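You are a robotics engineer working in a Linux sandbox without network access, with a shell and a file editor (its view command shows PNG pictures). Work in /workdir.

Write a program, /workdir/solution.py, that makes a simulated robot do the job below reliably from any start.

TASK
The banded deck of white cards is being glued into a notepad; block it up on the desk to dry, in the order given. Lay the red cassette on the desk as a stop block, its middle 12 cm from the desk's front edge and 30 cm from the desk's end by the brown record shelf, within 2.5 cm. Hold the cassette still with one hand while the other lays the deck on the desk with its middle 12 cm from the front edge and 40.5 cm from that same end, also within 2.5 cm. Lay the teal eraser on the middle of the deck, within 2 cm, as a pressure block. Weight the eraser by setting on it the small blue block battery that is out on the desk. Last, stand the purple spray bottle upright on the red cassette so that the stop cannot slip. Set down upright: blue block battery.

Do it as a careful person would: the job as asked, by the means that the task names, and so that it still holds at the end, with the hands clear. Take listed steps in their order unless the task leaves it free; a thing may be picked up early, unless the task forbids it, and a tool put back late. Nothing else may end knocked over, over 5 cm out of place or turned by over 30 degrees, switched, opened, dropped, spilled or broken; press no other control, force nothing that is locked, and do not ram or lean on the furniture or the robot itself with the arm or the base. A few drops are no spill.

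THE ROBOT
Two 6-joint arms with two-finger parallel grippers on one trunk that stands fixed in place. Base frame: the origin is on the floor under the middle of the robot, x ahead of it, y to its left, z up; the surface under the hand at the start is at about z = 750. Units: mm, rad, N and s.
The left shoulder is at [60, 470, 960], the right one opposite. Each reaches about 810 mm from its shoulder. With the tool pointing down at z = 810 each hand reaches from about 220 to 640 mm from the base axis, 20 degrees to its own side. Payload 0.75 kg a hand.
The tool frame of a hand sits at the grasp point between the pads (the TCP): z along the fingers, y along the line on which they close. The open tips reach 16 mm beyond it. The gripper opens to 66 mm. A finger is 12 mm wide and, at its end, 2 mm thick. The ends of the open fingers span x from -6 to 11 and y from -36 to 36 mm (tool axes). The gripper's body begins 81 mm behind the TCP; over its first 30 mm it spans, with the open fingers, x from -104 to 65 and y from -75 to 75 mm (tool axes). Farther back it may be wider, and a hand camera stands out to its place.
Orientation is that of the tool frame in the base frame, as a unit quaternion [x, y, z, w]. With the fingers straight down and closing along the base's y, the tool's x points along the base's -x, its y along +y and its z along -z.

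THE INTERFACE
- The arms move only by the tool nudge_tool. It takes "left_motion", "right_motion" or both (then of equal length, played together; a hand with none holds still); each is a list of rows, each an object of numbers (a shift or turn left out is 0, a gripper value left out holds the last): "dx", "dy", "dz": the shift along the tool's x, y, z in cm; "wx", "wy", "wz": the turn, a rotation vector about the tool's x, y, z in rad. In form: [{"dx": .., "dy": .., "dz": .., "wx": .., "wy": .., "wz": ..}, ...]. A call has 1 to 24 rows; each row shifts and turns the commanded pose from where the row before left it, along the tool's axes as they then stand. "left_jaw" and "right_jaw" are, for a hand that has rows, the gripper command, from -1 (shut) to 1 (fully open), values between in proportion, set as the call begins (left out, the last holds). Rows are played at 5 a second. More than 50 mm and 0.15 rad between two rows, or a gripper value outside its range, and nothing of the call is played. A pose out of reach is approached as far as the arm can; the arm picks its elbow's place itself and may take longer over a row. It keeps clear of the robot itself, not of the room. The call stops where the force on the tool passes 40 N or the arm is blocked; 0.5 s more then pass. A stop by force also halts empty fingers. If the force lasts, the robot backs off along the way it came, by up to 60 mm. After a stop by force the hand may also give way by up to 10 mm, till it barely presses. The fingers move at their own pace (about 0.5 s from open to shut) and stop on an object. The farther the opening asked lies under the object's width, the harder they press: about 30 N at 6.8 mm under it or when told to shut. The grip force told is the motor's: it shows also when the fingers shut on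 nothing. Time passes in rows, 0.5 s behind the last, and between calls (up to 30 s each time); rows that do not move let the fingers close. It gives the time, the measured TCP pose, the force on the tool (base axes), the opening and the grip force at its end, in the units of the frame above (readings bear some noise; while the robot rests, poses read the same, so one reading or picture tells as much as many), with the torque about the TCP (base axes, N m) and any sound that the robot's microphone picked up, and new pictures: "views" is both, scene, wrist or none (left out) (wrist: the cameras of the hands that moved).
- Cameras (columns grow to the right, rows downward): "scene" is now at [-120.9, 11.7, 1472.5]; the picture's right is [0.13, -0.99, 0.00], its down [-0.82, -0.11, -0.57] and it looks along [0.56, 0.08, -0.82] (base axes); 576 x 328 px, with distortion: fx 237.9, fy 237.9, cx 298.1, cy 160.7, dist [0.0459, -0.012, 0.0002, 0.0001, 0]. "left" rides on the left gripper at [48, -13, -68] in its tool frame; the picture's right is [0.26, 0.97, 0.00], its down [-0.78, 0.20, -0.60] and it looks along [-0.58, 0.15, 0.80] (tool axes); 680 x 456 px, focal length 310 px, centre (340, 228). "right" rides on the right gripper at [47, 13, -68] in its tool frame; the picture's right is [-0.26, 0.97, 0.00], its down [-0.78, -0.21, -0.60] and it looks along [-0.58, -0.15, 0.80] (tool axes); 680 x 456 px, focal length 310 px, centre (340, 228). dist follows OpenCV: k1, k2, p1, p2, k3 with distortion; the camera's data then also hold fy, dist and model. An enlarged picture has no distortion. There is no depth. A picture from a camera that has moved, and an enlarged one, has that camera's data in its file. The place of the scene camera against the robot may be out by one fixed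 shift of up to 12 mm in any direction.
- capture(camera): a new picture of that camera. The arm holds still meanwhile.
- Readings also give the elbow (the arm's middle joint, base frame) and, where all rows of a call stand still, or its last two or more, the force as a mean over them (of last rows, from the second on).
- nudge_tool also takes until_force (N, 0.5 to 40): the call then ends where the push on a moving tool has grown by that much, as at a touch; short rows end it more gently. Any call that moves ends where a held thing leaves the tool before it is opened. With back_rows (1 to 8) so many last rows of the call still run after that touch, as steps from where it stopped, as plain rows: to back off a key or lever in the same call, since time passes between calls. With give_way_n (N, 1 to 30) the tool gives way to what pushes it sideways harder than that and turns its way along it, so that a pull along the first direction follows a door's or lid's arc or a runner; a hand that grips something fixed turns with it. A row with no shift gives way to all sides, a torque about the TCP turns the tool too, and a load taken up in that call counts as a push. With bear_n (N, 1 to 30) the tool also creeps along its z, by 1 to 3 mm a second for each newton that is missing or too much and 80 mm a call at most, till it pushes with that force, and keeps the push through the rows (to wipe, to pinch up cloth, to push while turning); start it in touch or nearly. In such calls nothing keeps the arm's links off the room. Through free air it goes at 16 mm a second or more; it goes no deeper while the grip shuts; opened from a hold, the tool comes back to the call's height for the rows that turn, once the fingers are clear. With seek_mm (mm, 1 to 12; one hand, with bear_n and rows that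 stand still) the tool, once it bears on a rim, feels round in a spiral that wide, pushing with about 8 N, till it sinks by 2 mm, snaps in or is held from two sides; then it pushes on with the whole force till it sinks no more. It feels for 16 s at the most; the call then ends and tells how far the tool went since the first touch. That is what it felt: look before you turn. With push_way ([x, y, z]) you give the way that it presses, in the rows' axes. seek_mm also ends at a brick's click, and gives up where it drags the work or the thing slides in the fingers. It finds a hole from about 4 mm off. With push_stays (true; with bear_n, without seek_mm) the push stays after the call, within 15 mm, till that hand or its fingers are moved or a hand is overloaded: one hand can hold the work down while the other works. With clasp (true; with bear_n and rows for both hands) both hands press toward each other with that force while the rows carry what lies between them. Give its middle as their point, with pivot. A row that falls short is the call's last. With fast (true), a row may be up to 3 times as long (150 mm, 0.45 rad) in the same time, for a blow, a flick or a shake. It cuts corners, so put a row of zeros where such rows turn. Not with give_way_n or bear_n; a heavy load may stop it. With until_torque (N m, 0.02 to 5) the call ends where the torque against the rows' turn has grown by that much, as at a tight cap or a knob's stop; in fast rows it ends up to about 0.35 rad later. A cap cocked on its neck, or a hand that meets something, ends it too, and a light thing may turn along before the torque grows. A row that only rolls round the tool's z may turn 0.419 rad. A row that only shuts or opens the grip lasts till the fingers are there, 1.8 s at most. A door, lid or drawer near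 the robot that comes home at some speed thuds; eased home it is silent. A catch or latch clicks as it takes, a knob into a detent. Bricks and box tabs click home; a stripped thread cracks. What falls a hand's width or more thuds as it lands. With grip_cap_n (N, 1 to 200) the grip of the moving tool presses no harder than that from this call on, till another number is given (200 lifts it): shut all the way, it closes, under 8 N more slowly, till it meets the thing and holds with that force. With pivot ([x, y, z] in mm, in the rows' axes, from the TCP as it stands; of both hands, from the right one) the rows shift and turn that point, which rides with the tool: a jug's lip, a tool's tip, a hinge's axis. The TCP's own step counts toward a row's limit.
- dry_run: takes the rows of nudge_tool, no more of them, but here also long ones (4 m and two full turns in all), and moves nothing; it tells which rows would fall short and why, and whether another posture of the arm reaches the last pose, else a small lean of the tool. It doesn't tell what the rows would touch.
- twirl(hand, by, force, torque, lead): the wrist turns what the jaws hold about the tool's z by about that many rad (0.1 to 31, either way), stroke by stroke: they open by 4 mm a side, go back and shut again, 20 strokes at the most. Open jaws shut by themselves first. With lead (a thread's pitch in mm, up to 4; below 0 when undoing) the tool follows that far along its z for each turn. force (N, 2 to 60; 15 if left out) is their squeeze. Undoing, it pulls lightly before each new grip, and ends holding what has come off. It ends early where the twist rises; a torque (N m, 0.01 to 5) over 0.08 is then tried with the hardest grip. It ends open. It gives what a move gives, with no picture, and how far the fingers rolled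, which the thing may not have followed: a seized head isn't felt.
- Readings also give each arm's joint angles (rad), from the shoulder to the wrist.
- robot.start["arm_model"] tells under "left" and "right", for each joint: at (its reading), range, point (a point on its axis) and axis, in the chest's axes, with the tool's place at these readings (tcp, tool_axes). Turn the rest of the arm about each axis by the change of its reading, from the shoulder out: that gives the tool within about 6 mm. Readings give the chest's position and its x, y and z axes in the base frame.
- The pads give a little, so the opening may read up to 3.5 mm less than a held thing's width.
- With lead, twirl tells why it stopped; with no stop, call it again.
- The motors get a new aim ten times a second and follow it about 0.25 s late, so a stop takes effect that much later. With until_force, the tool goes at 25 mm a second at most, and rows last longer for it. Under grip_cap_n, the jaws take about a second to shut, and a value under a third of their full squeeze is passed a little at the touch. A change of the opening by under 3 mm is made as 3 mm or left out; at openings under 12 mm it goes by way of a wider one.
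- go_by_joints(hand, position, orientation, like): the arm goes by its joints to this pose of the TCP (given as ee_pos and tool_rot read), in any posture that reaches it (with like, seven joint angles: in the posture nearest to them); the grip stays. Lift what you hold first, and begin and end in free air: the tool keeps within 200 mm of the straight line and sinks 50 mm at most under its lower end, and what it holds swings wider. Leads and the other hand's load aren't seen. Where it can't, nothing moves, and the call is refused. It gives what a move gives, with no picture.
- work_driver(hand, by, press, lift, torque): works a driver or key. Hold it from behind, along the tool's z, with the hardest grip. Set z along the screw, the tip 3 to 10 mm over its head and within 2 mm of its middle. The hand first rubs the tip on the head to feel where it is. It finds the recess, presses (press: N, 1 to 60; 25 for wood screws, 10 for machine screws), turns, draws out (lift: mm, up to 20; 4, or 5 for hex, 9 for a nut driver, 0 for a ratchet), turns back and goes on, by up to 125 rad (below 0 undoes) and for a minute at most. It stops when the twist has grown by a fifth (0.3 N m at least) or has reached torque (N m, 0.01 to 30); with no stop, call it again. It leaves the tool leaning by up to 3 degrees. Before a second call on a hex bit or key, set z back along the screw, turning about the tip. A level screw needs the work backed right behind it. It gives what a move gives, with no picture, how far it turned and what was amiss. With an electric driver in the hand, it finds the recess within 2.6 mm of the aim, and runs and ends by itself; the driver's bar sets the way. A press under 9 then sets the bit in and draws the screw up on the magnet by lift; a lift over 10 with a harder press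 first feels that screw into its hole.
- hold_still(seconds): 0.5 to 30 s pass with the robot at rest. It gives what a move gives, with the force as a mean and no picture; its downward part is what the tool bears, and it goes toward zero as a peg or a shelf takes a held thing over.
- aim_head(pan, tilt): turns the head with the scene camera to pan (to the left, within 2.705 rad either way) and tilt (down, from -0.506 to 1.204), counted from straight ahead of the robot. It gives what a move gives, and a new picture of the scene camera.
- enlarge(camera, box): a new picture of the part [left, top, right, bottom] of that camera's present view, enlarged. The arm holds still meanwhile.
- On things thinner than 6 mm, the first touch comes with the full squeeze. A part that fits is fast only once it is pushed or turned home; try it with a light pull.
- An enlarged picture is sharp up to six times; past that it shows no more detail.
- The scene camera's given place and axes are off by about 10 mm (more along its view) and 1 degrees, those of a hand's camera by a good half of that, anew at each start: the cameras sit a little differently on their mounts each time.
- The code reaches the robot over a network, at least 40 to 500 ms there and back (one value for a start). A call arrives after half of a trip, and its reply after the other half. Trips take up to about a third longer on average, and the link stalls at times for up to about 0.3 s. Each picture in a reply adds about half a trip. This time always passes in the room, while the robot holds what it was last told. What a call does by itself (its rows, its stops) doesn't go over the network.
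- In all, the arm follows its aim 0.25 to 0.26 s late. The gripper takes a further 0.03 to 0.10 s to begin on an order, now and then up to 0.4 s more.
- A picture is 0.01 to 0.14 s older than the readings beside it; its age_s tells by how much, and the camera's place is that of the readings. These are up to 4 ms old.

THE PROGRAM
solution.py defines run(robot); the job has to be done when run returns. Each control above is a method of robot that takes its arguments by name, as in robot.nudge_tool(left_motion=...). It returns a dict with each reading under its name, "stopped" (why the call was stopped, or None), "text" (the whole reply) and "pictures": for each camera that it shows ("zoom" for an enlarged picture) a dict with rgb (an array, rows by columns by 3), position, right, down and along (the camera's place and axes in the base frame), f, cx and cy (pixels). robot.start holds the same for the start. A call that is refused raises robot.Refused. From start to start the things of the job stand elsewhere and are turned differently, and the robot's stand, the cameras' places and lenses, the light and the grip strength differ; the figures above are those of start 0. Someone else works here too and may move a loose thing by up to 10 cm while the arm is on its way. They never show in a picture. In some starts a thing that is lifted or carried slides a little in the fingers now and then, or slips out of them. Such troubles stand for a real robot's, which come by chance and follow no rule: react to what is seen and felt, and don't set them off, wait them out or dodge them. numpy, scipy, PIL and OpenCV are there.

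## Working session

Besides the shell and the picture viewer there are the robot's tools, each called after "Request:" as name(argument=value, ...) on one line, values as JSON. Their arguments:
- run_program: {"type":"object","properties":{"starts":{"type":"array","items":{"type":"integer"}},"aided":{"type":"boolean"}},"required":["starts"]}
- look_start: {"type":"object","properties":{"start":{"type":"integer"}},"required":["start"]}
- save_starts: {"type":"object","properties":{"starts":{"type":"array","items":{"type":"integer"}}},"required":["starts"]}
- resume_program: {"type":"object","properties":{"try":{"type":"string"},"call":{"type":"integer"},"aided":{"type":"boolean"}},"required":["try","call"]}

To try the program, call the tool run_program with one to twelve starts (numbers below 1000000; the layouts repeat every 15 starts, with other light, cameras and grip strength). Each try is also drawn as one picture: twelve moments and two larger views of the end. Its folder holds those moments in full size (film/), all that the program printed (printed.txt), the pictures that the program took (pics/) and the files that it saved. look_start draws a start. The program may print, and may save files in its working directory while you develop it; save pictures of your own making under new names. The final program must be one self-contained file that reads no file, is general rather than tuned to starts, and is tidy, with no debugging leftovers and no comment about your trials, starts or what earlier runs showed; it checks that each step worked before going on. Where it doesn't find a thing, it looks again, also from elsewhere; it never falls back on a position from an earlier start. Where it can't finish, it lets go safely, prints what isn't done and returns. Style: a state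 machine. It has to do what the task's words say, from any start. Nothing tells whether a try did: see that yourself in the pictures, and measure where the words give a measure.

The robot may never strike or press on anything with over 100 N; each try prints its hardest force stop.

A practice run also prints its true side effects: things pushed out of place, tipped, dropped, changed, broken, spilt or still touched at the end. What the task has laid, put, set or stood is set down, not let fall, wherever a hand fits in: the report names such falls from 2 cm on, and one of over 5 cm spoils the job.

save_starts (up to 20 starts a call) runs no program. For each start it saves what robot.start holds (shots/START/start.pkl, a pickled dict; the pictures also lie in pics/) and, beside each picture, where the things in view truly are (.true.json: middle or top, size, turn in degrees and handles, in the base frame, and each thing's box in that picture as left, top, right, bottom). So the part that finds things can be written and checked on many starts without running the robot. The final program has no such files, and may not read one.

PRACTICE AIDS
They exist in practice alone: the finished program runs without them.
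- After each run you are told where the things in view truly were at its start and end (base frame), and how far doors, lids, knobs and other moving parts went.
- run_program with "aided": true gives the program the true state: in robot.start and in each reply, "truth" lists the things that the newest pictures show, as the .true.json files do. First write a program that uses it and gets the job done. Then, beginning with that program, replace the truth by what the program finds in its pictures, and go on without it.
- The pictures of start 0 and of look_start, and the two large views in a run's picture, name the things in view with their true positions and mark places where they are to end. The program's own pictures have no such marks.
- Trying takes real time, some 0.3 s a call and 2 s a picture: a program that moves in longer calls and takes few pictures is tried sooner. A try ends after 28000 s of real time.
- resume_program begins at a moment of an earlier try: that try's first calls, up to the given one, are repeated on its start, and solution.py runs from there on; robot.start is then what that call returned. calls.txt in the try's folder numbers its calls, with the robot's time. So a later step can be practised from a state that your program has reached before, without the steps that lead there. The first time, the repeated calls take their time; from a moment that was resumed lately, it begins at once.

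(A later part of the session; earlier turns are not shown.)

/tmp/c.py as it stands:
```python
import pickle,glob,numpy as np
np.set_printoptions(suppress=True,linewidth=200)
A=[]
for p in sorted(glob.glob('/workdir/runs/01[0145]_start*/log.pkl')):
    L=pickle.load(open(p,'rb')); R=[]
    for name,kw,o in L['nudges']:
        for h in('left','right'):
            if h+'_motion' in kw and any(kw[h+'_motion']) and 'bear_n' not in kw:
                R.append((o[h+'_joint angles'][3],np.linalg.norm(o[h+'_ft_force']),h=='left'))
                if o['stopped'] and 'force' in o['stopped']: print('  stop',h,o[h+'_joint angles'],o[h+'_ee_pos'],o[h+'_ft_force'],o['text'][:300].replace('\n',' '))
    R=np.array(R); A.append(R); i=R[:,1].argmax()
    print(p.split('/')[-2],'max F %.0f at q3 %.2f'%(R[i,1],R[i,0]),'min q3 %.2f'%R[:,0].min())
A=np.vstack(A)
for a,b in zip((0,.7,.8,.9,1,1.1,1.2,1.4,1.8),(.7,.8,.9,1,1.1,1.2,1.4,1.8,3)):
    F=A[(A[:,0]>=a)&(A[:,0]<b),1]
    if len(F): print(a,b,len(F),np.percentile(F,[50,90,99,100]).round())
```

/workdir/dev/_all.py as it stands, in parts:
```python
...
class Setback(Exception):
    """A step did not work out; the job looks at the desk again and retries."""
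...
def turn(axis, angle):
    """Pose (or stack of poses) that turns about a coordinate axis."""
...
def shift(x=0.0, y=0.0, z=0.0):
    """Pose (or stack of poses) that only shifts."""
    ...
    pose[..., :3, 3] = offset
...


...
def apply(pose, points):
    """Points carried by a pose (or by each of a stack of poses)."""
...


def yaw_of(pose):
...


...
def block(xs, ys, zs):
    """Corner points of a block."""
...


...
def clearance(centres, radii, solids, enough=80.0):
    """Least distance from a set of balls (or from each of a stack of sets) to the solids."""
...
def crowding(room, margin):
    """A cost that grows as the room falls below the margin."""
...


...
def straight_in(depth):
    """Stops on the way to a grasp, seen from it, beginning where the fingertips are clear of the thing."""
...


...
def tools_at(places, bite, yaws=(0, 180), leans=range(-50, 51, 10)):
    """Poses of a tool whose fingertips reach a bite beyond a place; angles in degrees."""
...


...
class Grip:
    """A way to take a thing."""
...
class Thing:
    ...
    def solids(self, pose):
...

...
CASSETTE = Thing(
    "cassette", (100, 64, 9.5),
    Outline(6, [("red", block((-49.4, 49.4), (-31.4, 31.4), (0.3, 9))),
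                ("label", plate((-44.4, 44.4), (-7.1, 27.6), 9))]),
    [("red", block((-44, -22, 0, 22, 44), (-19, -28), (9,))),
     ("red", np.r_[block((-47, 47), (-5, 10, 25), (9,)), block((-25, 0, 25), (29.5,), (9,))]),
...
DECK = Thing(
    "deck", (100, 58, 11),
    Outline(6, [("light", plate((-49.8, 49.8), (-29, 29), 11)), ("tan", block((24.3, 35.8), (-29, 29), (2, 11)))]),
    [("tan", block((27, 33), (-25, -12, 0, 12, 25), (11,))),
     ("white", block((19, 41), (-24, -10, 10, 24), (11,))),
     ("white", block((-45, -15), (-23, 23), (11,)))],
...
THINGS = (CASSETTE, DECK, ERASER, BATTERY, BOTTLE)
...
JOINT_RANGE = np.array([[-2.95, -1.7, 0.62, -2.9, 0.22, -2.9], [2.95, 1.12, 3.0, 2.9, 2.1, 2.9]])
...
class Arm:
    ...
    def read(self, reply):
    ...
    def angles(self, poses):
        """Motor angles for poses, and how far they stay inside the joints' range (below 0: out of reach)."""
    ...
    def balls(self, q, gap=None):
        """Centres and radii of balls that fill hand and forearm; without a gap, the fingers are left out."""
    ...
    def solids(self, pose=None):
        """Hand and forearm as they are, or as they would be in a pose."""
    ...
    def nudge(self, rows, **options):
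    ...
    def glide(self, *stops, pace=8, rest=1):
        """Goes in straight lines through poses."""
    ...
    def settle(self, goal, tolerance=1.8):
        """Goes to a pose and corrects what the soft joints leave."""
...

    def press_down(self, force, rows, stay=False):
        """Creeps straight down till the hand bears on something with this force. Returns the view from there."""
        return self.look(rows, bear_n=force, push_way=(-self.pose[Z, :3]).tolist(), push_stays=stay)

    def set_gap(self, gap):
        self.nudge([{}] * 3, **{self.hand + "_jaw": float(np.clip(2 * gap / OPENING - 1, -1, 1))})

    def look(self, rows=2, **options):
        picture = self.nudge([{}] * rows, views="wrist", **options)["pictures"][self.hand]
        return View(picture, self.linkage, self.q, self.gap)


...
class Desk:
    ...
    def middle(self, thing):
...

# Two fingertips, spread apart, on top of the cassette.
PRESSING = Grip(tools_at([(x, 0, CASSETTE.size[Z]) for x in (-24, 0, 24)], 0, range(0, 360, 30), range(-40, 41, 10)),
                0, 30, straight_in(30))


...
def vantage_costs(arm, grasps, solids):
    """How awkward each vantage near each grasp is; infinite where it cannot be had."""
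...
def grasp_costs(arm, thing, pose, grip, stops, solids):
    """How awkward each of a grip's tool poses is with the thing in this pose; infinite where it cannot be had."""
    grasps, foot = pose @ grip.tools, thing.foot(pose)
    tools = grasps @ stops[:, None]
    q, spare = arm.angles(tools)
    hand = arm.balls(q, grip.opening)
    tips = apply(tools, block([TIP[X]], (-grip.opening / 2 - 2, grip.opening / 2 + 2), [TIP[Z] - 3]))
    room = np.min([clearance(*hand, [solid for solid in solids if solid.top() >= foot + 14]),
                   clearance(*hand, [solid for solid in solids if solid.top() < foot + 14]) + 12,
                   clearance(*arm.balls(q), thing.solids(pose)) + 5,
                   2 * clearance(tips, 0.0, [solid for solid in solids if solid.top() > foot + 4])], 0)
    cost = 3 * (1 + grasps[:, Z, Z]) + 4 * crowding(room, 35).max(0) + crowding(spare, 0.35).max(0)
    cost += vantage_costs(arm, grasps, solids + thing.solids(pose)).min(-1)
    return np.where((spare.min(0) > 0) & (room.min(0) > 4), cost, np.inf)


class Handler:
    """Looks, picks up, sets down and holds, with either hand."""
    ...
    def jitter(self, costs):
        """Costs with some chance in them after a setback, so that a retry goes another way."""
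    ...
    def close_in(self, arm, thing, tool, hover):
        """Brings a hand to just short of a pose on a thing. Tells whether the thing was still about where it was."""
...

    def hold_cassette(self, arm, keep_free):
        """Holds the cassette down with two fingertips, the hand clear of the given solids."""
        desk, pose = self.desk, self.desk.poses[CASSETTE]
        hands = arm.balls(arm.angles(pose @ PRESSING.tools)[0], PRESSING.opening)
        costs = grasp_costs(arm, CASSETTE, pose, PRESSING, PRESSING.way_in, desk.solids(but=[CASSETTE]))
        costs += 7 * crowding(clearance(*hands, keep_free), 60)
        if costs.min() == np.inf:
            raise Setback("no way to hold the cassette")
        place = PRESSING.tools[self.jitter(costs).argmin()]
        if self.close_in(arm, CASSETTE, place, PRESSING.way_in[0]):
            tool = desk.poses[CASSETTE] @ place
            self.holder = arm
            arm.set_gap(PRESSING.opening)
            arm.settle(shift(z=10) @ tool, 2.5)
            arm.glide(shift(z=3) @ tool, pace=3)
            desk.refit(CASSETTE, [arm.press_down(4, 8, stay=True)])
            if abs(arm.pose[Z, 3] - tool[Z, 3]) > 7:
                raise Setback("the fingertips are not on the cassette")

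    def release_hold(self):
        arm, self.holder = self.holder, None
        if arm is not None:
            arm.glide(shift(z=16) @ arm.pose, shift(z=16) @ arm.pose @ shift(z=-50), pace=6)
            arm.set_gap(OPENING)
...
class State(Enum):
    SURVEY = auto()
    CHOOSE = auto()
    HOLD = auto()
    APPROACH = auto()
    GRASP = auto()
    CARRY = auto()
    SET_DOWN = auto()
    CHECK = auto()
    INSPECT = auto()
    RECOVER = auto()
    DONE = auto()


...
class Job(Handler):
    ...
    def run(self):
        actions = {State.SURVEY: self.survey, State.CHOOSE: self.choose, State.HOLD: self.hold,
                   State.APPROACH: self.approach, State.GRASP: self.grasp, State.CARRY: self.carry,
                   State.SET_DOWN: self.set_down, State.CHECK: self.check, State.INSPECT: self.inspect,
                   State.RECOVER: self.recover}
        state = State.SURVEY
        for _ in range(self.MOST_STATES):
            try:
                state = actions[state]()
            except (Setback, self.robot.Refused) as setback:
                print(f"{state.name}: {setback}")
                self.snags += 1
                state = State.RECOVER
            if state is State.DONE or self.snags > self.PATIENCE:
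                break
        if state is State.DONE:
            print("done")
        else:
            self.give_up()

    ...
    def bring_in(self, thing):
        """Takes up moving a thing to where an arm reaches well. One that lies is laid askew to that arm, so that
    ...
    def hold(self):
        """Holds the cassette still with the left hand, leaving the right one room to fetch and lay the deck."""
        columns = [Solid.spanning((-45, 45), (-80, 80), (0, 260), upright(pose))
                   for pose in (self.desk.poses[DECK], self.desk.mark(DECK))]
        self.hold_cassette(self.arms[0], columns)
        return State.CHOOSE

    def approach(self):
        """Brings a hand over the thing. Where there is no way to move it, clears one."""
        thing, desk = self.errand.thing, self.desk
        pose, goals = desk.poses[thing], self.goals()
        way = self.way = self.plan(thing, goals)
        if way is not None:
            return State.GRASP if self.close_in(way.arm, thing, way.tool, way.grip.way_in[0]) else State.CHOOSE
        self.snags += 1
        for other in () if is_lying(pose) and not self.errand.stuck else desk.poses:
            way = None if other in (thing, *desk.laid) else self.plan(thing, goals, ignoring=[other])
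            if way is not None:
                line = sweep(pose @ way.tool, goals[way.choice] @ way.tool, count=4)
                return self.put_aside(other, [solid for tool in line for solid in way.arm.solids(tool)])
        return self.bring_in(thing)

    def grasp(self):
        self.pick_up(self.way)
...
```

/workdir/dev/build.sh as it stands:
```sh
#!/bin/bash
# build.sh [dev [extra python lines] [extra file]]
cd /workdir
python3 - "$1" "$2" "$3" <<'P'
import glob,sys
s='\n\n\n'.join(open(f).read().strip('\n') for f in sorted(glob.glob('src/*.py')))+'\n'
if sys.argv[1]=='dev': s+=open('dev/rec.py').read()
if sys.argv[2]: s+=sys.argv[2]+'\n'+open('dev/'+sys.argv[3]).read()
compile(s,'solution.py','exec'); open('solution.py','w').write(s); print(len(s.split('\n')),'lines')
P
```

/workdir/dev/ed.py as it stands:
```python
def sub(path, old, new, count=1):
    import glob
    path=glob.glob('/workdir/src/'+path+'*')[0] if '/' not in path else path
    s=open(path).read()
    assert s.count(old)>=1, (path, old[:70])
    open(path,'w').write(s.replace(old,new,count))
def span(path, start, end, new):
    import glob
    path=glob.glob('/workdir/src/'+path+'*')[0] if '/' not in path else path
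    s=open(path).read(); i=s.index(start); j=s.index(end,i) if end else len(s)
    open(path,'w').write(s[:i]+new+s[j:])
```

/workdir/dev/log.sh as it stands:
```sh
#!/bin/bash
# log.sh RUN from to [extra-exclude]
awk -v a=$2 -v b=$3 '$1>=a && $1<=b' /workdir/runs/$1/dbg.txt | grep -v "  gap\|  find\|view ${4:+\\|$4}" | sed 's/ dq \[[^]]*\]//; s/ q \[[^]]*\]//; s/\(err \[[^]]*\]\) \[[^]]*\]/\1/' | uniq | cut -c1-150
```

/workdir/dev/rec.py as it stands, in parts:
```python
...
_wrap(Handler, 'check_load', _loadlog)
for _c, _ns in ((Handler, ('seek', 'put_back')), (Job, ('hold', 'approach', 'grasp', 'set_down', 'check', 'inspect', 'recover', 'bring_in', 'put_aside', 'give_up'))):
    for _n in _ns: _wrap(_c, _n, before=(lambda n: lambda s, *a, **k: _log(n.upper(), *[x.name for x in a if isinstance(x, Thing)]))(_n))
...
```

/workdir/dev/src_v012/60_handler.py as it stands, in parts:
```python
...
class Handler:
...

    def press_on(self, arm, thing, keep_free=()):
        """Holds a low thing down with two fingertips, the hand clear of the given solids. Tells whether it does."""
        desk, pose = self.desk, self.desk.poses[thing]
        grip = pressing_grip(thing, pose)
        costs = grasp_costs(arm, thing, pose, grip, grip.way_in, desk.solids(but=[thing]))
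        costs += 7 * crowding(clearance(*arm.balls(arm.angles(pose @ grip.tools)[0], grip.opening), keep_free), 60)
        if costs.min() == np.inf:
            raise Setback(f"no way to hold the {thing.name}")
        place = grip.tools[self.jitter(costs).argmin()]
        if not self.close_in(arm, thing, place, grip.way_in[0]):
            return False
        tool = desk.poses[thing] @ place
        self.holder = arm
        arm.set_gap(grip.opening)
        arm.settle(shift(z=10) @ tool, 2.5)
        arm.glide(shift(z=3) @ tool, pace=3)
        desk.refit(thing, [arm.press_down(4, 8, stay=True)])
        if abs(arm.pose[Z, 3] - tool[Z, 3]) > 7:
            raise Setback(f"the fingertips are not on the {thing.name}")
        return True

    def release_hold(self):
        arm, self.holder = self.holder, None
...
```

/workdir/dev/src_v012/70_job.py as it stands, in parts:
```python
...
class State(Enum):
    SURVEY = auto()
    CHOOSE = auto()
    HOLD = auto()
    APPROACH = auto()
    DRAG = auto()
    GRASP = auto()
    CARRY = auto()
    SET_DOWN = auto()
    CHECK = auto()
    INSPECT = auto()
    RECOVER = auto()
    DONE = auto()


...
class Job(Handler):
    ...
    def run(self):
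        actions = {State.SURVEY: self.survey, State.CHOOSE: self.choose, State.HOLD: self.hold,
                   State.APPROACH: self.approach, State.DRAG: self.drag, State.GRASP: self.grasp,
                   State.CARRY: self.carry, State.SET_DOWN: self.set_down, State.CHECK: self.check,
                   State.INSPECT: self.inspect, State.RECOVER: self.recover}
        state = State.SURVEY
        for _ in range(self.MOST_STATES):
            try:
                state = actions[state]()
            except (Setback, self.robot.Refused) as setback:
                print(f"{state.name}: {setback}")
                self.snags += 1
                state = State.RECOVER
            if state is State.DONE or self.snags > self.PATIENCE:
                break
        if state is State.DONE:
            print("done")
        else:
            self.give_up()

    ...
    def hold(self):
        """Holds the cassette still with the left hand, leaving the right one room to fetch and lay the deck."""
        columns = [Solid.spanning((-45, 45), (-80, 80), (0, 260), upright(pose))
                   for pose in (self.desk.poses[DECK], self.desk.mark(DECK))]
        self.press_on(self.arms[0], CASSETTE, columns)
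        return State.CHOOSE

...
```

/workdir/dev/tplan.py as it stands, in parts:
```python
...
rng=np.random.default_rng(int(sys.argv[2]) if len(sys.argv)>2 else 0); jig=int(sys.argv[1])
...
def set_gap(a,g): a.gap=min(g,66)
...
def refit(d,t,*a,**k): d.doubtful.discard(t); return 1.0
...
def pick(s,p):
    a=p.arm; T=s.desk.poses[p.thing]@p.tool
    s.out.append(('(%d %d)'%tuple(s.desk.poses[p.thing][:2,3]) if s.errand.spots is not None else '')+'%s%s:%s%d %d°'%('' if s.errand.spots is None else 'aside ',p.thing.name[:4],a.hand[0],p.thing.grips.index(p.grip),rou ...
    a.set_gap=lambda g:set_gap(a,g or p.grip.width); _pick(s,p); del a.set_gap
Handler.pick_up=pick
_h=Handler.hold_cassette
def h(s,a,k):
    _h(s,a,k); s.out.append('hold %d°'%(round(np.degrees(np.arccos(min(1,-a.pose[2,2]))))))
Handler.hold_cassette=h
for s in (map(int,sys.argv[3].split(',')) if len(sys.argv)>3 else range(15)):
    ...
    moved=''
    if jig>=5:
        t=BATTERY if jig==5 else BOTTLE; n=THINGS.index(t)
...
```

```bash
cd /workdir && sed -i "s/,o\['text'\]\[:300\].replace('\\\\n',' ')//" /tmp/c.py && python3 /tmp/c.py | tail -n 22; dev/log.sh 014_start42 0 2000 | grep -B7 -A2 STOPPED | cut -c1-200
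```

```text
014_start31 max F 29 at q3 0.99 min q3 0.72
014_start37 max F 33 at q3 0.72 min q3 0.68
014_start38 max F 31 at q3 0.98 min q3 0.57
014_start40 max F 31 at q3 0.83 min q3 0.68
  stop left [0.517, 0.792, 0.0, 0.705, 0.553, 1.609, -1.346] [494.7, 102.4, 980.0] [-23.7, 12.8, -9.8]
014_start42 max F 35 at q3 0.61 min q3 0.50
015_start31 max F 36 at q3 1.96 min q3 0.71
015_start33 max F 34 at q3 0.75 min q3 0.74
  stop left [0.85, 1.08, 0.0, 0.606, -0.178, 1.51, -0.56] [469.2, 57.2, 817.7] [-8.1, 10.3, 2.2]
015_start35 max F 35 at q3 0.61 min q3 0.55
015_start39 max F 32 at q3 1.01 min q3 0.73
015_start41 max F 29 at q3 0.82 min q3 0.70
015_start44 max F 34 at q3 0.73 min q3 0.73
0 0.7 34 [24. 34. 35. 35.]
0.7 0.8 132 [26. 32. 35. 35.]
0.8 0.9 164 [23. 30. 33. 37.]
0.9 1 168 [22. 28. 33. 34.]
1 1.1 244 [21. 27. 32. 34.]
1.1 1.2 325 [20. 25. 28. 30.]
1.2 1.4 647 [17. 23. 26. 27.]
1.4 1.8 1201 [15. 20. 22. 23.]
1.8 3 1020 [12. 16. 18. 36.]
 627.9 #263   glide left (499.7 105.4 957.9 y66.8 t30.0) err [0.2 0.  0.5] F [-3.7, 3.2, 2.7] gap 55.9
 631.9 #265   glide left (499.9 105.4 988.7 y66.8 t30.1) err [ 0.3  0.6 -8.9] F [-26.0, 14.7, -12.8] gap 23.7
 633.0 #267 load bottle [-0.1 -0.   1.9  0.   0.   0. ] (498.7 108.6 773.6 y67.1 t0.8) true(497.7 106.7 771 y67 t1) gap 23.7
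 634.8 #268   glide left (500.5 105.8 986.7 y67.5 t29.8) err [ 0.6 -0.  -7.4] F [-27.4, 14.9, -12.9] gap 23.7
 635.9 #270 load bottle [-0.3 -0.2 -1.5  0.   0.  -0. ] (496.7 110.2 769.2 y67.1 t1.7) true(497.7 106.7 767 y67 t2) gap 23.7
 638.0 #271   glide left (501.1 105.8 990.5 y68.0 t29.6) err [ 1.  -0.3 -0.7] F [-28.8, 15.7, -13.1] gap 23.7
 639.0 #273 load bottle [-0.3 -0.2 -0.7  0.   0.  -0.1] (498.0 110.0 780.5 y67.3 t1.6) true(498.7 106.7 777 y67 t2) gap 23.7
 640.7 #274 STOPPED stopped in row 3 (left hand): the force on the tool passed its limit at 40 N (the readings are from after the stop); the commanded
 640.7 #274 SAID CARRY: stopped in row 3 (left hand): the force on the tool passed its limit at 40 N (the readings are from after the stop); the comma
 640.7 #274 RECOVER
```

```bash
cd /workdir && cat > /tmp/e.py <<'E'
exec(open('/workdir/dev/ed.py').read())
span('40',"    def press_down(self","    def set_gap(self",'''    def press_down(self, force, rows, slide=(0, 0, 0), stay=False):
        """Creeps down till the hand bears on something with this force, sliding by so much on the way.

        Returns the view from there.
        """
        axes = self.pose[:3, :3]
        row = dict(zip(("dx", "dy", "dz"), (0.1 * (slide @ axes) / rows).tolist()))
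        return self.look([row] * rows, bear_n=force, push_way=(-axes[Z]).tolist(), push_stays=stay)

''')
sub('40',"""    def look(self, rows=2, **options):
        picture = self.nudge([{}] * rows, views="wrist", **options)["pictures"][self.hand]""","""    def look(self, rows=None, **options):
        picture = self.nudge(rows or [{}] * 2, views="wrist", **options)["pictures"][self.hand]""")
sub('60',"""# Two fingertips, spread apart, on top of the cassette.
PRESSING = Grip(tools_at([(x, 0, CASSETTE.size[Z]) for x in (-24, 0, 24)], 0, range(0, 360, 30), range(-40, 41, 10)),
                0, 30, straight_in(30))
""","""# Two fingertips, spread apart, on top of a flat thing.
PRESSING = {thing: Grip(tools_at([(x, 0, thing.size[Z]) for x in (-24, 0, 24)], 0, range(0, 360, 30),
                                 range(-40, 41, 10)), 0, 30, straight_in(30)) for thing in (CASSETTE, DECK)}
""")
sub('60',"""-56])


# Two""","""-56])

# Two""")
sub('60',"""    cost += vantage_costs(""","""    cost += 1.5 * crowding(q[..., 2] - JOINT_RANGE[0, 2], 0.45).max(0)  # a straight arm reads its friction as force
    cost += vantage_costs(""")
span('60',"    def hold_cassette(self","    def release_hold(self",'''    def press_on(self, arm, thing, keep_free=()):
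        """Holds a flat thing down with two fingertips, the hand clear of the given solids. Tells whether it does."""
        desk, pose, grip = self.desk, self.desk.poses[thing], PRESSING[thing]
        hands = arm.balls(arm.angles(pose @ grip.tools)[0], grip.opening)
        costs = grasp_costs(arm, thing, pose, grip, grip.way_in, desk.solids(but=[thing]))
        costs += 7 * crowding(clearance(*hands, keep_free), 60)
        if costs.min() == np.inf:
            raise Setback(f"no way to hold the {thing.name}")
        place = grip.tools[self.jitter(costs).argmin()]
        if not self.close_in(arm, thing, place, grip.way_in[0]):
            return False
        tool = desk.poses[thing] @ place
        self.holder = arm
        arm.set_gap(grip.opening)
        arm.settle(shift(z=10) @ tool, 2.5)
        arm.glide(shift(z=3) @ tool, pace=3)
        desk.refit(thing, [arm.press_down(4, 8, stay=True)])
        if abs(arm.pose[Z, 3] - tool[Z, 3]) > 7:
            raise Setback(f"the fingertips are not on the {thing.name}")
        return True

''')
sub('70',"self.hold_cassette(self.arms[0], columns)","self.press_on(self.arms[0], CASSETTE, columns)")
sub('70',"""        return self.bring_in(thing)

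""",'''        return State.DRAG if self.errand.stuck and thing in PRESSING else self.bring_in(thing)

    def drag(self):
        """Slides a flat thing away from the robot's stand, where the fingers cannot get round it."""
        thing, desk = self.errand.thing, self.desk
        arm = min(self.arms, key=lambda arm: np.linalg.norm(arm.linkage.shoulder - desk.middle(thing)))
        if self.press_on(arm, thing):
            steps = shift(*block([35], np.arange(-30, 31, 10), [0]).T)
            room = clearance(apply(steps @ desk.poses[thing], thing.bulk), 0.0, desk.solids(but=[thing])[1:], 40.0)
            step = steps[np.argmax(room - 0.1 * np.abs(steps[:, Y, 3]))]
            arm.press_down(4, 12, slide=step[:3, 3])
            desk.poses[thing] = step @ desk.poses[thing]
            desk.doubtful.add(thing)
            self.release_hold()
        return State.CHOOSE

''')
sub('70',"    GRASP = auto()","    DRAG = auto()\n    GRASP = auto()")
sub('70',"""                   State.APPROACH: self.approach, State.GRASP: self.grasp, State.CARRY: self.carry,
                   State.SET_DOWN: self.set_down, State.CHECK: self.check, State.INSPECT: self.inspect,
                   State.RECOVER: self.recover}""","""                   State.APPROACH: self.approach, State.DRAG: self.drag, State.GRASP: self.grasp,
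                   State.CARRY: self.carry, State.SET_DOWN: self.set_down, State.CHECK: self.check,
                   State.INSPECT: self.inspect, State.RECOVER: self.recover}""")
E
python3 /tmp/e.py
sed -i "s/('hold', 'approach', /('hold', 'drag', 'approach', /" dev/rec.py
python3 - <<'E'
s=open('/workdir/dev/tplan.py').read()
s=s.replace("""_h=Handler.hold_cassette
def h(s,a,k):
    _h(s,a,k); s.out.append('hold %d°'%(round(np.degrees(np.arccos(min(1,-a.pose[2,2]))))))
Handler.hold_cassette=h""","""_h=Handler.press_on
def h(s,a,t,k=()):
    o=_h(s,a,t,k); s.out.append('%s %d°'%('hold' if k else 'DRAG '+t.name,round(np.degrees(np.arccos(min(1,-a.pose[2,2])))))); return o
Handler.press_on=h""")
s=s.replace("""if jig>=5:""","""if jig==7:
        t=THINGS[rng.integers(2)]
        while True:
            a=rng.uniform(0,6.28); P=shift(*(rng.uniform(50,100)*np.array([np.cos(a),np.sin(a)])))@D.poses[t]@turn(Z,rng.uniform(-.1,.1))
            pts=apply(P,t.bulk)
            if clearance(pts,0.,D.solids([t])[1:])>15 and D.front<pts[:,0].min()<D.front+30: break
        D.poses[t]=P; moved='%s(%d %d y%d)'%(t.name,*P[:2,3],np.degrees(yaw_of(P)))
    elif jig>=5:""")
s=s.replace("""'%s%s:%s%d %d°'%(""","""'%s%s:%s%d q%.1f %d°'%(""").replace("p.thing.grips.index(p.grip),round","p.thing.grips.index(p.grip),a.angles(T)[0][2],round")
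open('/workdir/dev/tplan.py','w').write(s)
E
(python3 dev/tplan.py 0 0 > /tmp/t0 &  for k in 1 2 3; do python3 dev/tplan.py 7 $k 0,6,13,14; done > /tmp/t7; wait); cut -c1-220 /tmp/t0 /tmp/t7
```

```text
0  cass:l0 q1.8 10° | hold 40° | deck:r0 q1.9 0° | eras:r0 q1.9 0° | batt:r0 q1.1 20° | bott:l0 q1.6 0° | "done" 3s
1  cass:l1 q1.9 0° | hold 20° | deck:r1 q1.6 20° | eras:r0 q1.0 20° | batt:l0 q0.8 40° | bott:l0 q1.1 20° | "done" 1s
2  (493 122)aside bott:l0 q1.2 20° | cass:l1 q1.4 20° | hold 30° | deck:r0 q2.0 10° | eras:r0 q1.5 0° | batt:r0 q1.2 20° | bott:l0 q1.4 30° | "done" 4s
3  cass:l1 q1.8 0° | hold 40° | deck:r1 q2.2 10° | eras:r0 q1.3 0° | batt:l1 q1.3 30° | bott:l0 q1.6 10° | "done" 2s
4  cass:l1 q1.9 20° | hold 20° | deck:r0 q1.7 10° | eras:r0 q1.5 10° | batt:l1 q1.2 20° | bott:l0 q1.5 0° | "done" 2s
5  cass:l1 q1.4 30° | hold 40° | deck:r1 q1.8 10° | eras:r0 q1.1 10° | batt:l1 q0.8 20° | bott:l0 q1.4 0° | "done" 2s
6  cass:l0 q1.8 0° | hold 20° | deck:r0 q2.1 0° | eras:r0 q1.7 0° | batt:r0 q1.1 20° | bott:l0 q1.5 10° | "done" 1s
7  cass:l1 q1.4 10° | hold 20° | deck:r1 q1.7 20° | eras:r0 q1.0 20° | batt:l1 q1.5 30° | bott:l0 q0.9 40° | "done" 2s
8  cass:l1 q1.6 10° | hold 30° | deck:r0 q2.1 0° | eras:r0 q1.5 0° | batt:r1 q1.1 20° | bott:l0 q1.5 20° | "done" 1s
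9  cass:l0 q1.9 10° | hold 20° | deck:r0 q2.1 0° | eras:r0 q1.9 0° | batt:r1 q1.0 10° | bott:l0 q1.6 20° | "done" 1s
10  cass:l0 q1.5 10° | hold 20° | deck:r0 q1.8 0° | eras:r0 q1.1 10° | batt:r0 q1.1 30° | bott:l0 q1.4 20° | "done" 2s
11  cass:l0 q1.6 10° | hold 20° | deck:r0 q2.0 0° | eras:r0 q1.4 0° | batt:r1 q0.9 30° | bott:l0 q1.5 20° | "done" 1s
12  cass:l1 q1.5 10° | hold 30° | deck:r0 q1.8 0° | eras:r0 q1.6 0° | batt:r0 q1.3 40° | bott:l0 q0.9 40° | "done" 1s
13  cass:l0 q1.8 10° | hold 20° | deck:r0 q1.9 0° | eras:r0 q1.4 0° | batt:l0 q1.2 10° | bott:l0 q1.6 0° | "done" 2s
14  cass:l0 q1.8 0° | hold 20° | deck:r0 q2.0 0° | eras:r0 q1.3 0° | batt:l0 q0.9 10° | bott:l0 q1.3 10° | "done" 1s
0 cassette(262 56 y-91) cass:l0 q1.6 0° | hold 40° | deck:r0 q1.9 0° | eras:r0 q1.9 0° | batt:r0 q1.1 20° | bott:l0 q1.6 0° | "done" 2s
6 deck(249 -131 y-87) cass:l0 q1.8 0° | hold 20° | DRAG deck 0° | hold 40° | deck:r0 q2.0 10° | eras:r0 q1.7 0° | batt:r0 q1.1 20° | bott:l0 q1.5 10° | "done" 2s
13 cassette(256 232 y-95) (412 245)aside bott:l0 q1.6 0° | cass:l1 q2.4 10° | hold 20° | deck:r0 q1.9 0° | eras:r0 q1.4 0° | batt:l0 q1.2 10° | bott:l0 q1.5 0° | "done" 3s
14 deck(239 -228 y-87) cass:l0 q1.8 0° | hold 20° | DRAG deck 0° | hold 40° | deck:r0 q2.3 10° | eras:r0 q1.3 0° | batt:l0 q0.9 10° | bott:l0 q1.3 10° | "done" 2s
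0 deck(240 -32 y-94) cass:l0 q1.8 10° | hold 40° | DRAG deck 0° | hold 40° | deck:r1 q1.8 10° | eras:r0 q1.9 0° | batt:r0 q1.1 20° | bott:l0 q1.6 0° | "done" 2s
6 cassette(255 179 y-85) DRAG cassette 10° | cass:l1 q1.9 10° | hold 20° | deck:r0 q2.1 0° | eras:r0 q1.7 0° | batt:r0 q1.1 20° | bott:l0 q1.5 10° | "done" 2s
13 deck(243 -226 y-95) cass:l0 q1.8 10° | hold 20° | DRAG deck 0° | hold 20° | deck:r0 q2.2 0° | eras:r0 q1.4 0° | batt:l0 q1.2 10° | bott:l0 q1.6 0° | "done" 2s
14 deck(255 -91 y-90) cass:l0 q1.8 0° | hold 20° | deck:r0 q1.8 0° | eras:r0 q1.3 0° | batt:l0 q0.9 10° | bott:l0 q1.3 10° | "done" 1s
0 deck(250 -38 y-87) DRAG deck 0° | (285 -38)aside deck:r0 q1.5 0° | cass:l0 q1.8 10° | hold 40° | deck:r0 q1.3 10° | eras:r0 q1.9 0° | batt:r0 q1.1 20° | bott:l0 q1.6 0° | "done" 3s
6 cassette(244 203 y-94) DRAG cassette 10° | cass:l0 q1.9 20° | hold 20° | deck:r0 q2.1 0° | eras:r0 q1.7 0° | batt:r0 q1.1 20° | bott:l0 q1.5 10° | "done" 2s
13 deck(241 -78 y-86) cass:l0 q1.8 10° | hold 20° | DRAG deck 0° | hold 20° | deck:r0 q1.9 10° | eras:r0 q1.4 0° | batt:l0 q1.2 10° | bott:l0 q1.6 0° | "done" 2s
14 deck(251 -215 y-93) cass:l0 q1.8 0° | hold 20° | DRAG deck 0° | hold 40° | deck:r0 q2.3 10° | eras:r0 q1.3 0° | batt:l0 q0.9 10° | bott:l0 q1.3 10° | "done" 1s
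```

```bash
cd /workdir && dev/build.sh dev
```

```text
1885 lines
```

Request:
run_program(starts=[44,46,52,57,47,50], aided=true)

```text
start 44: the program ran to its end; ended at 479 s after 226 calls; force stops 0; side effects: none; picture: runs/016_start44/film.png
truly, at the start (base frame, mm): cassette middle [283.0, 110.0, 755.0], turned -90.0 degrees; desk front top [345.0, -700.0, 750.0], turned -90.0 degrees; banded card deck middle [286.0, -175.0, 755.0], turned -90.0 degrees; eraser middle [422.0, -107.0, 756.0], turned -90.0 degrees; block battery middle [449.0, 19.0, 774.0], turned 114.0 degrees; desk cleaner bottle middle [476.0, 174.0, 862.0], turned 94.0 degrees; desk cleaner bottle trigger middle [477.0, 144.0, 930.0], turned to -0.0 degrees (shut 0.0, open 20.0); card reader middle [585.0, -100.0, 763.0], turned -90.0 degrees; usb dock middle [600.0, -220.0, 764.0], turned -90.0 degrees; memory card middle [556.0, -9.0, 751.0], turned -80.0 degrees; reader cord middle [633.0, -167.0, 754.0]; usb stick middle [555.0, -334.0, 754.0], turned -20.0 degrees; memory card middle [566.0, 38.0, 751.0], turned -105.0 degrees; usb stick middle [597.0, -320.0, 754.0], turned -12.0 degrees; usb stick middle [628.0, -355.0, 754.0], turned 10.0 degrees; microphone receiver middle [569.0, -430.0, 754.0], turned -5.0 degrees
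truly, at the end (base frame, mm): cassette middle [322.0, 42.0, 755.0], turned -90.0 degrees; desk front top [345.0, -700.0, 750.0], turned -90.0 degrees; banded card deck middle [318.0, -59.0, 755.0], turned -90.0 degrees; eraser middle [317.0, -57.0, 767.0], turned -90.0 degrees; block battery middle [314.0, -59.0, 797.0], turned 96.0 degrees; desk cleaner bottle middle [321.0, 38.0, 872.0], turned 91.0 degrees; pitch wheel middle [555.0, -565.0, 790.0], turned to -0.0 degrees (shut -40.0, open 40.0); modulation wheel middle [555.0, -595.0, 790.0], turned to -0.0 degrees (shut 0.0, open 80.0)
truly, parts that move: desk cleaner bottle trigger turns from 0 (shut) to 20 (open) degrees: -0 at the start, -0 to -0 on the way, -0 at the end; pitch wheel turns from -40 (shut) to 40 (open) degrees: -0 at the start, -0 to -0 on the way, -0 at the end; volume slider slides from 0 (shut) to 44 (open) mm: 22 at the start, 22 to 22 on the way, 22 at the end; modulation wheel turns from 0 (shut) to 80 (open) degrees: -0 at the start, -0 to -0 on the way, -0 at the end; tape rewind key slides from 0 (shut) to 2 (open) mm: -0 at the start, -0 to -0 on the way, -0 at the end; tape play key slides from 0 (shut) to 2 (open) mm: -0 at the start, -0 to -0 on the way, -0 at the end; tape forward key slides from 0 (shut) to 2 (open) mm: -0 at the start, -0 to -0 on the way, -0 at the end; microphone switch turns from -10 (shut) to 10 (open) degrees: -10 at the start, -10 to -10 on the way, -10 at the end
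done
t 478.7 calls 226 views 77 cpu 31

start 46: the program ran to its end; ended at 470 s after 227 calls; force stops 0; side effects: none; picture: runs/016_start46/film.png
truly, at the start (base frame, mm): cassette middle [404.0, 250.0, 755.0], turned -90.0 degrees; desk front top [445.0, -650.0, 750.0], turned -90.0 degrees; banded card deck middle [423.0, -129.0, 755.0], turned -90.0 degrees; eraser middle [540.0, -113.0, 756.0], turned -90.0 degrees; block battery middle [555.0, 55.0, 774.0], turned -166.0 degrees; desk cleaner bottle middle [568.0, 208.0, 862.0], turned 117.0 degrees; desk cleaner bottle trigger middle [582.0, 181.0, 930.0], turned to -0.0 degrees (shut 0.0, open 20.0); crumpled paper ball middle [651.0, 341.0, 770.0], turned -90.0 degrees; card reader middle [685.0, -50.0, 763.0], turned -90.0 degrees; memory card middle [656.0, 41.0, 751.0], turned -80.0 degrees; memory card middle [666.0, 88.0, 751.0], turned -105.0 degrees; usb stick middle [655.0, -284.0, 754.0], turned -20.0 degrees; usb dock middle [700.0, -170.0, 764.0], turned -90.0 degrees; mobile phone middle [720.0, 250.0, 754.0], turned -84.0 degrees
truly, at the end (base frame, mm): cassette middle [420.0, 98.0, 755.0], turned -89.0 degrees; desk front top [445.0, -650.0, 750.0], turned -90.0 degrees; banded card deck middle [412.0, -8.0, 755.0], turned -90.0 degrees; eraser middle [415.0, -4.0, 767.0], turned -89.0 degrees; block battery middle [414.0, -4.0, 797.0], turned 92.0 degrees; desk cleaner bottle middle [424.0, 87.0, 872.0], turned 91.0 degrees
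truly, parts that move: desk cleaner bottle trigger turns from 0 (shut) to 20 (open) degrees: -0 at the start, -0 to -0 on the way, -0 at the end; top drawer unit drawer slides from 0 (shut) to 455 (open) mm: 0 at the start, 0 to 0 on the way, 0 at the end; tape play key slides from 0 (shut) to 2 (open) mm: -0 at the start, -0 to -0 on the way, -0 at the end; tape rewind key slides from 0 (shut) to 2 (open) mm: -0 at the start, -0 to -0 on the way, -0 at the end; tape forward key slides from 0 (shut) to 2 (open) mm: -0 at the start, -0 to -0 on the way, -0 at the end; pitch wheel turns from -40 (shut) to 40 (open) degrees: -0 at the start, -0 to -0 on the way, -0 at the end; modulation wheel turns from 0 (shut) to 80 (open) degrees: -0 at the start, -0 to -0 on the way, -0 at the end; octave down button slides from 0 (shut) to 2 (open) mm: -0 at the start, -0 to -0 on the way, -0 at the end
done
t 469.5 calls 227 views 78 cpu 29

start 52: the program ran to its end; ended at 516 s after 235 calls; force stops 0; side effects: none; picture: runs/016_start52/film.png
truly, at the start (base frame, mm): cassette middle [430.0, 174.0, 755.0], turned -90.0 degrees; desk front top [445.0, -650.0, 750.0], turned -90.0 degrees; banded card deck middle [416.0, -123.0, 755.0], turned -90.0 degrees; eraser middle [526.0, -102.0, 756.0], turned -90.0 degrees; block battery middle [508.0, 101.0, 774.0], turned 66.0 degrees; desk cleaner bottle middle [565.0, 231.0, 862.0], turned -107.0 degrees; desk cleaner bottle trigger middle [573.0, 260.0, 930.0], turned to -0.0 degrees (shut 0.0, open 20.0); card reader middle [685.0, -50.0, 763.0], turned -90.0 degrees; crumpled paper ball middle [651.0, 341.0, 770.0], turned -90.0 degrees; memory card middle [656.0, 41.0, 751.0], turned -80.0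 degrees
truly, at the end (base frame, mm): cassette middle [421.0, 93.0, 755.0], turned 90.0 degrees; desk front top [445.0, -650.0, 750.0], turned -90.0 degrees; banded card deck middle [416.0, -9.0, 755.0], turned -90.0 degrees; eraser middle [419.0, -4.0, 767.0], turned -91.0 degrees; block battery middle [418.0, -7.0, 797.0], turned 89.0 degrees; desk cleaner bottle middle [426.0, 100.0, 872.0], turned -90.0 degrees; desk cleaner bottle trigger middle [426.0, 131.0, 940.0], turned to -0.0 degrees (shut 0.0, open 20.0)
truly, parts that move: desk cleaner bottle trigger turns from 0 (shut) to 20 (open) degrees: -0 at the start, -0 to -0 on the way, -0 at the end; tape play key slides from 0 (shut) to 2 (open) mm: -0 at the start, -0 to -0 on the way, -0 at the end; tape rewind key slides from 0 (shut) to 2 (open) mm: -0 at the start, -0 to -0 on the way, -0 at the end; tape forward key slides from 0 (shut) to 2 (open) mm: -0 at the start, -0 to -0 on the way, -0 at the end; top drawer unit drawer slides from 0 (shut) to 455 (open) mm: 0 at the start, 0 to 0 on the way, 0 at the end; pitch wheel turns from -40 (shut) to 40 (open) degrees: -0 at the start, -0 to -0 on the way, -0 at the end; modulation wheel turns from 0 (shut) to 80 (open) degrees: -0 at the start, -0 to -0 on the way, -0 at the end; octave down button slides from 0 (shut) to 2 (open) mm: -0 at the start, -0 to -0 on the way, -0 at the end
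done
t 515.6 calls 235 views 86 cpu 33

start 57: the program ran to its end; ended at 494 s after 229 calls; force stops 0; side effects: none; picture: runs/016_start57/film.png
truly, at the start (base frame, mm): cassette middle [325.0, 110.0, 755.0], turned -90.0 degrees; desk front top [395.0, -700.0, 750.0], turned -90.0 degrees; banded card deck middle [324.0, -136.0, 755.0], turned -90.0 degrees; eraser middle [411.0, -154.0, 756.0], turned -90.0 degrees; block battery middle [498.0, 12.0, 774.0], turned 37.0 degrees; desk cleaner bottle middle [495.0, 96.0, 862.0], turned 66.0 degrees; desk cleaner bottle trigger middle [482.0, 68.0, 930.0], turned to -0.0 degrees (shut 0.0, open 20.0); memory card middle [616.0, 38.0, 751.0], turned -105.0 degrees; memory card middle [606.0, -9.0, 751.0], turned -80.0 degrees; crumpled paper ball middle [601.0, 291.0, 770.0], turned -90.0 degrees; mobile phone middle [670.0, 200.0, 754.0], turned -84.0 degrees; card reader middle [635.0, -100.0, 763.0], turned -90.0 degrees; usb dock middle [650.0, -220.0, 764.0], turned -90.0 degrees; cassette middle [720.0, 70.0, 755.0], turned -82.0 degrees
truly, at the end (base frame, mm): cassette middle [368.0, 46.0, 755.0], turned -90.0 degrees; desk front top [395.0, -700.0, 750.0], turned -90.0 degrees; banded card deck middle [366.0, -60.0, 755.0], turned -91.0 degrees; eraser middle [367.0, -57.0, 767.0], turned -91.0 degrees; block battery middle [367.0, -56.0, 797.0], turned 89.0 degrees; desk cleaner bottle middle [368.0, 36.0, 872.0], turned 90.0 degrees
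truly, parts that move: desk cleaner bottle trigger turns from 0 (shut) to 20 (open) degrees: -0 at the start, -0 to -0 on the way, -0 at the end; top drawer unit drawer slides from 0 (shut) to 455 (open) mm: 0 at the start, 0 to 0 on the way, 0 at the end; tape rewind key slides from 0 (shut) to 2 (open) mm: -0 at the start, -0 to -0 on the way, -0 at the end; tape play key slides from 0 (shut) to 2 (open) mm: -0 at the start, -0 to -0 on the way, -0 at the end; tape forward key slides from 0 (shut) to 2 (open) mm: -0 at the start, -0 to -0 on the way, -0 at the end; pitch wheel turns from -40 (shut) to 40 (open) degrees: -0 at the start, -0 to -0 on the way, -0 at the end; modulation wheel turns from 0 (shut) to 80 (open) degrees: -0 at the start, -0 to -0 on the way, -0 at the end
done
t 493.3 calls 229 views 83 cpu 28

start 47: the program ran to its end; ended at 545 s after 255 calls; force stops 0; side effects: none; picture: runs/016_start47/film.png
truly, at the start (base frame, mm): cassette middle [374.0, 153.0, 755.0], turned -90.0 degrees; desk front top [445.0, -750.0, 750.0], turned -90.0 degrees; banded card deck middle [352.0, -179.0, 755.0], turned -90.0 degrees; eraser middle [505.0, -286.0, 756.0], turned -90.0 degrees; block battery middle [510.0, -74.0, 774.0], turned -170.0 degrees; desk cleaner bottle middle [488.0, 131.0, 862.0], turned -58.0 degrees; desk cleaner bottle trigger middle [471.0, 157.0, 930.0], turned to -0.0 degrees (shut 0.0, open 20.0); crumpled paper ball middle [651.0, 241.0, 770.0], turned -90.0 degrees; memory card middle [666.0, -12.0, 751.0], turned -105.0 degrees; memory card middle [656.0, -59.0, 751.0], turned -80.0 degrees
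truly, at the end (base frame, mm): cassette middle [422.0, -6.0, 755.0], turned -90.0 degrees; desk front top [445.0, -750.0, 750.0], turned -90.0 degrees; banded card deck middle [417.0, -109.0, 755.0], turned -90.0 degrees; eraser middle [418.0, -107.0, 767.0], turned -91.0 degrees; block battery middle [419.0, -107.0, 797.0], turned -91.0 degrees; desk cleaner bottle middle [424.0, 0.0, 872.0], turned -90.0 degrees
truly, parts that move: desk cleaner bottle trigger turns from 0 (shut) to 20 (open) degrees: -0 at the start, -0 to -0 on the way, -0 at the end; top drawer unit drawer slides from 0 (shut) to 455 (open) mm: 0 at the start, 0 to 0 on the way, 0 at the end; tape rewind key slides from 0 (shut) to 2 (open) mm: -0 at the start, -0 to -0 on the way, -0 at the end; tape play key slides from 0 (shut) to 2 (open) mm: -0 at the start, -0 to -0 on the way, -0 at the end; tape forward key slides from 0 (shut) to 2 (open) mm: -0 at the start, -0 to -0 on the way, -0 at the end; tape stop key slides from 0 (shut) to 2 (open) mm: -0 at the start, -0 to -0 on the way, -0 at the end
done
t 544.3 calls 255 views 90 cpu 30

start 50: the program ran to its end; ended at 801 s after 338 calls; force stops 0; side effects: none; picture: runs/016_start50/film.png
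truly, at the start (base frame, mm): cassette middle [324.0, 165.0, 755.0], turned -90.0 degrees; desk front top [395.0, -650.0, 750.0], turned -90.0 degrees; banded card deck middle [328.0, -118.0, 755.0], turned -90.0 degrees; eraser middle [462.0, -76.0, 756.0], turned -90.0 degrees; block battery middle [476.0, 31.0, 774.0], turned -73.0 degrees; desk cleaner bottle middle [441.0, 197.0, 862.0], turned -178.0 degrees; card reader middle [635.0, -50.0, 763.0], turned -90.0 degrees; memory card middle [606.0, 41.0, 751.0], turned -80.0 degrees; usb dock middle [650.0, -170.0, 764.0], turned -90.0 degrees; memory card middle [616.0, 88.0, 751.0], turned -105.0 degrees; usb stick middle [605.0, -284.0, 754.0], turned -20.0 degrees; reader cord middle [683.0, -117.0, 754.0]; usb stick middle [647.0, -270.0, 754.0], turned -12.0 degrees
truly, at the end (base frame, mm): cassette middle [370.0, 94.0, 755.0], turned -91.0 degrees; desk front top [395.0, -650.0, 750.0], turned -90.0 degrees; banded card deck middle [357.0, -9.0, 755.0], turned -90.0 degrees; eraser middle [360.0, -3.0, 767.0], turned -90.0 degrees; block battery middle [360.0, -1.0, 797.0], turned 91.0 degrees; desk cleaner bottle middle [366.0, 104.0, 872.0], turned -90.0 degrees; desk cleaner bottle trigger middle [367.0, 135.0, 940.0], turned to -0.0 degrees (shut 0.0, open 20.0)
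truly, parts that move: desk cleaner bottle trigger turns from 0 (shut) to 20 (open) degrees: -0 at the start, -0 to -0 on the way, -0 at the end; tape rewind key slides from 0 (shut) to 2 (open) mm: -0 at the start, -0 to -0 on the way, -0 at the end; tape play key slides from 0 (shut) to 2 (open) mm: -0 at the start, -0 to -0 on the way, -0 at the end; tape forward key slides from 0 (shut) to 2 (open) mm: -0 at the start, -0 to -0 on the way, -0 at the end; top drawer unit drawer slides from 0 (shut) to 455 (open) mm: 0 at the start, 0 to 0 on the way, 0 at the end; microphone switch turns from -10 (shut) to 10 (open) degrees: -10 at the start, -10 to -10 on the way, -10 at the end; pitch wheel turns from -40 (shut) to 40 (open) degrees: -0 at the start, -0 to -0 on the way, -0 at the end; modulation wheel turns from 0 (shut) to 80 (open) degrees: -0 at the start, -0 to -0 on the way, -0 at the end
CARRY: stopped in row 7 (left hand): the held thing left the tool; the commanded pose is now the measured one
done
t 800.4 calls 338 views 119 cpu 47
```

```bash
cd /workdir && python3 dev/sum.py 016 "SAID|STOPPED|MOVED|DRAG|SOUND" | cut -c1-250
```

```text
== 016_start44 ['478.7', '#226'] glide rms [1.1 1.3 2.7] max [ 2.3  3.8 12.8]
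    264.9 #101 TRULY MOVED banded card deck [286.0, -175.0, 755.0] -90.0 -> [285.0, -269.0, 755.0] -91.0 0
    478.7 #226 SAID done
    478.7 #226 SAID t 478.7 calls 226 views 77 cpu 31
== 016_start46 ['469.5', '#227'] glide rms [1.5 1.6 3.4] max [ 5.8  4.6 11.8]
    469.5 #227 SAID done
    469.5 #227 SAID t 469.5 calls 227 views 78 cpu 29
== 016_start47 ['544.3', '#255'] glide rms [1.2 1.2 3.4] max [ 3.   2.9 13.9]
    160.1 #55 NOPLAN cassette
    160.1 #55 NOPLAN cassette
    160.1 #55 NOPLAN cassette
    160.1 #55 NOPLAN cassette
    160.1 #55 PUT_ASIDE bottle
    544.3 #255 SAID done
    544.3 #255 SAID t 544.3 calls 255 views 90 cpu 30
== 016_start50 ['800.4', '#338'] glide rms [1.1 1.1 3.4] max [ 3.3  3.5 10.8]
    190.4 #58 TRULY MOVED cassette [324.0, 165.0, 755.0] -90.0 -> [319.0, 253.0, 755.0] -90.0 0
    195.3 #61 NOPLAN cassette
    195.3 #61 NOPLAN cassette
    195.3 #61 NOPLAN cassette
    195.3 #61 NOPLAN cassette
    195.3 #61 PUT_ASIDE bottle
    445.1 #182 TRULY MOVED banded card deck [367.0, -8.0, 755.0] -90.0 -> [358.0, -8.0, 755.0] -90.0 0
    445.1 #182 TRULY MOVED eraser [368.0, -2.0, 767.0] -90.0 -> [360.0, -3.0, 767.0] -90.0 0
    495.5 #206 STOPPED stopped in row 7 (left hand): the held thing left the tool; the commanded pose is now the measured one
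    495.5 #206 SAID CARRY: stopped in row 7 (left hand): the held thing left the tool; the commanded pose is now the measured one
    513.8 #215 SEEK battery
    561.5 #228 SAID right end [73, 74, 75, 76, 77] kept [-0.93 -0.2   0.29] [0.56, 0.51, 0.59, -0.39, 0.92]
    561.5 #228 PUT_ASIDE battery
    697.7 #286 SEEK deck
    800.4 #338 SAID done
    800.4 #338 SAID t 800.4 calls 338 views 119 cpu 47
== 016_start52 ['515.6', '#235'] glide rms [1.3 1.2 3.2] max [ 4.2  4.2 10. ]
    515.6 #235 SAID done
    515.6 #235 SAID t 515.6 calls 235 views 86 cpu 33
== 016_start57 ['493.3', '#229'] glide rms [1.1 1.3 3.2] max [ 3.   3.3 11.2]
    493.3 #229 SAID done
    493.3 #229 SAID t 493.3 calls 229 views 83 cpu 28
```

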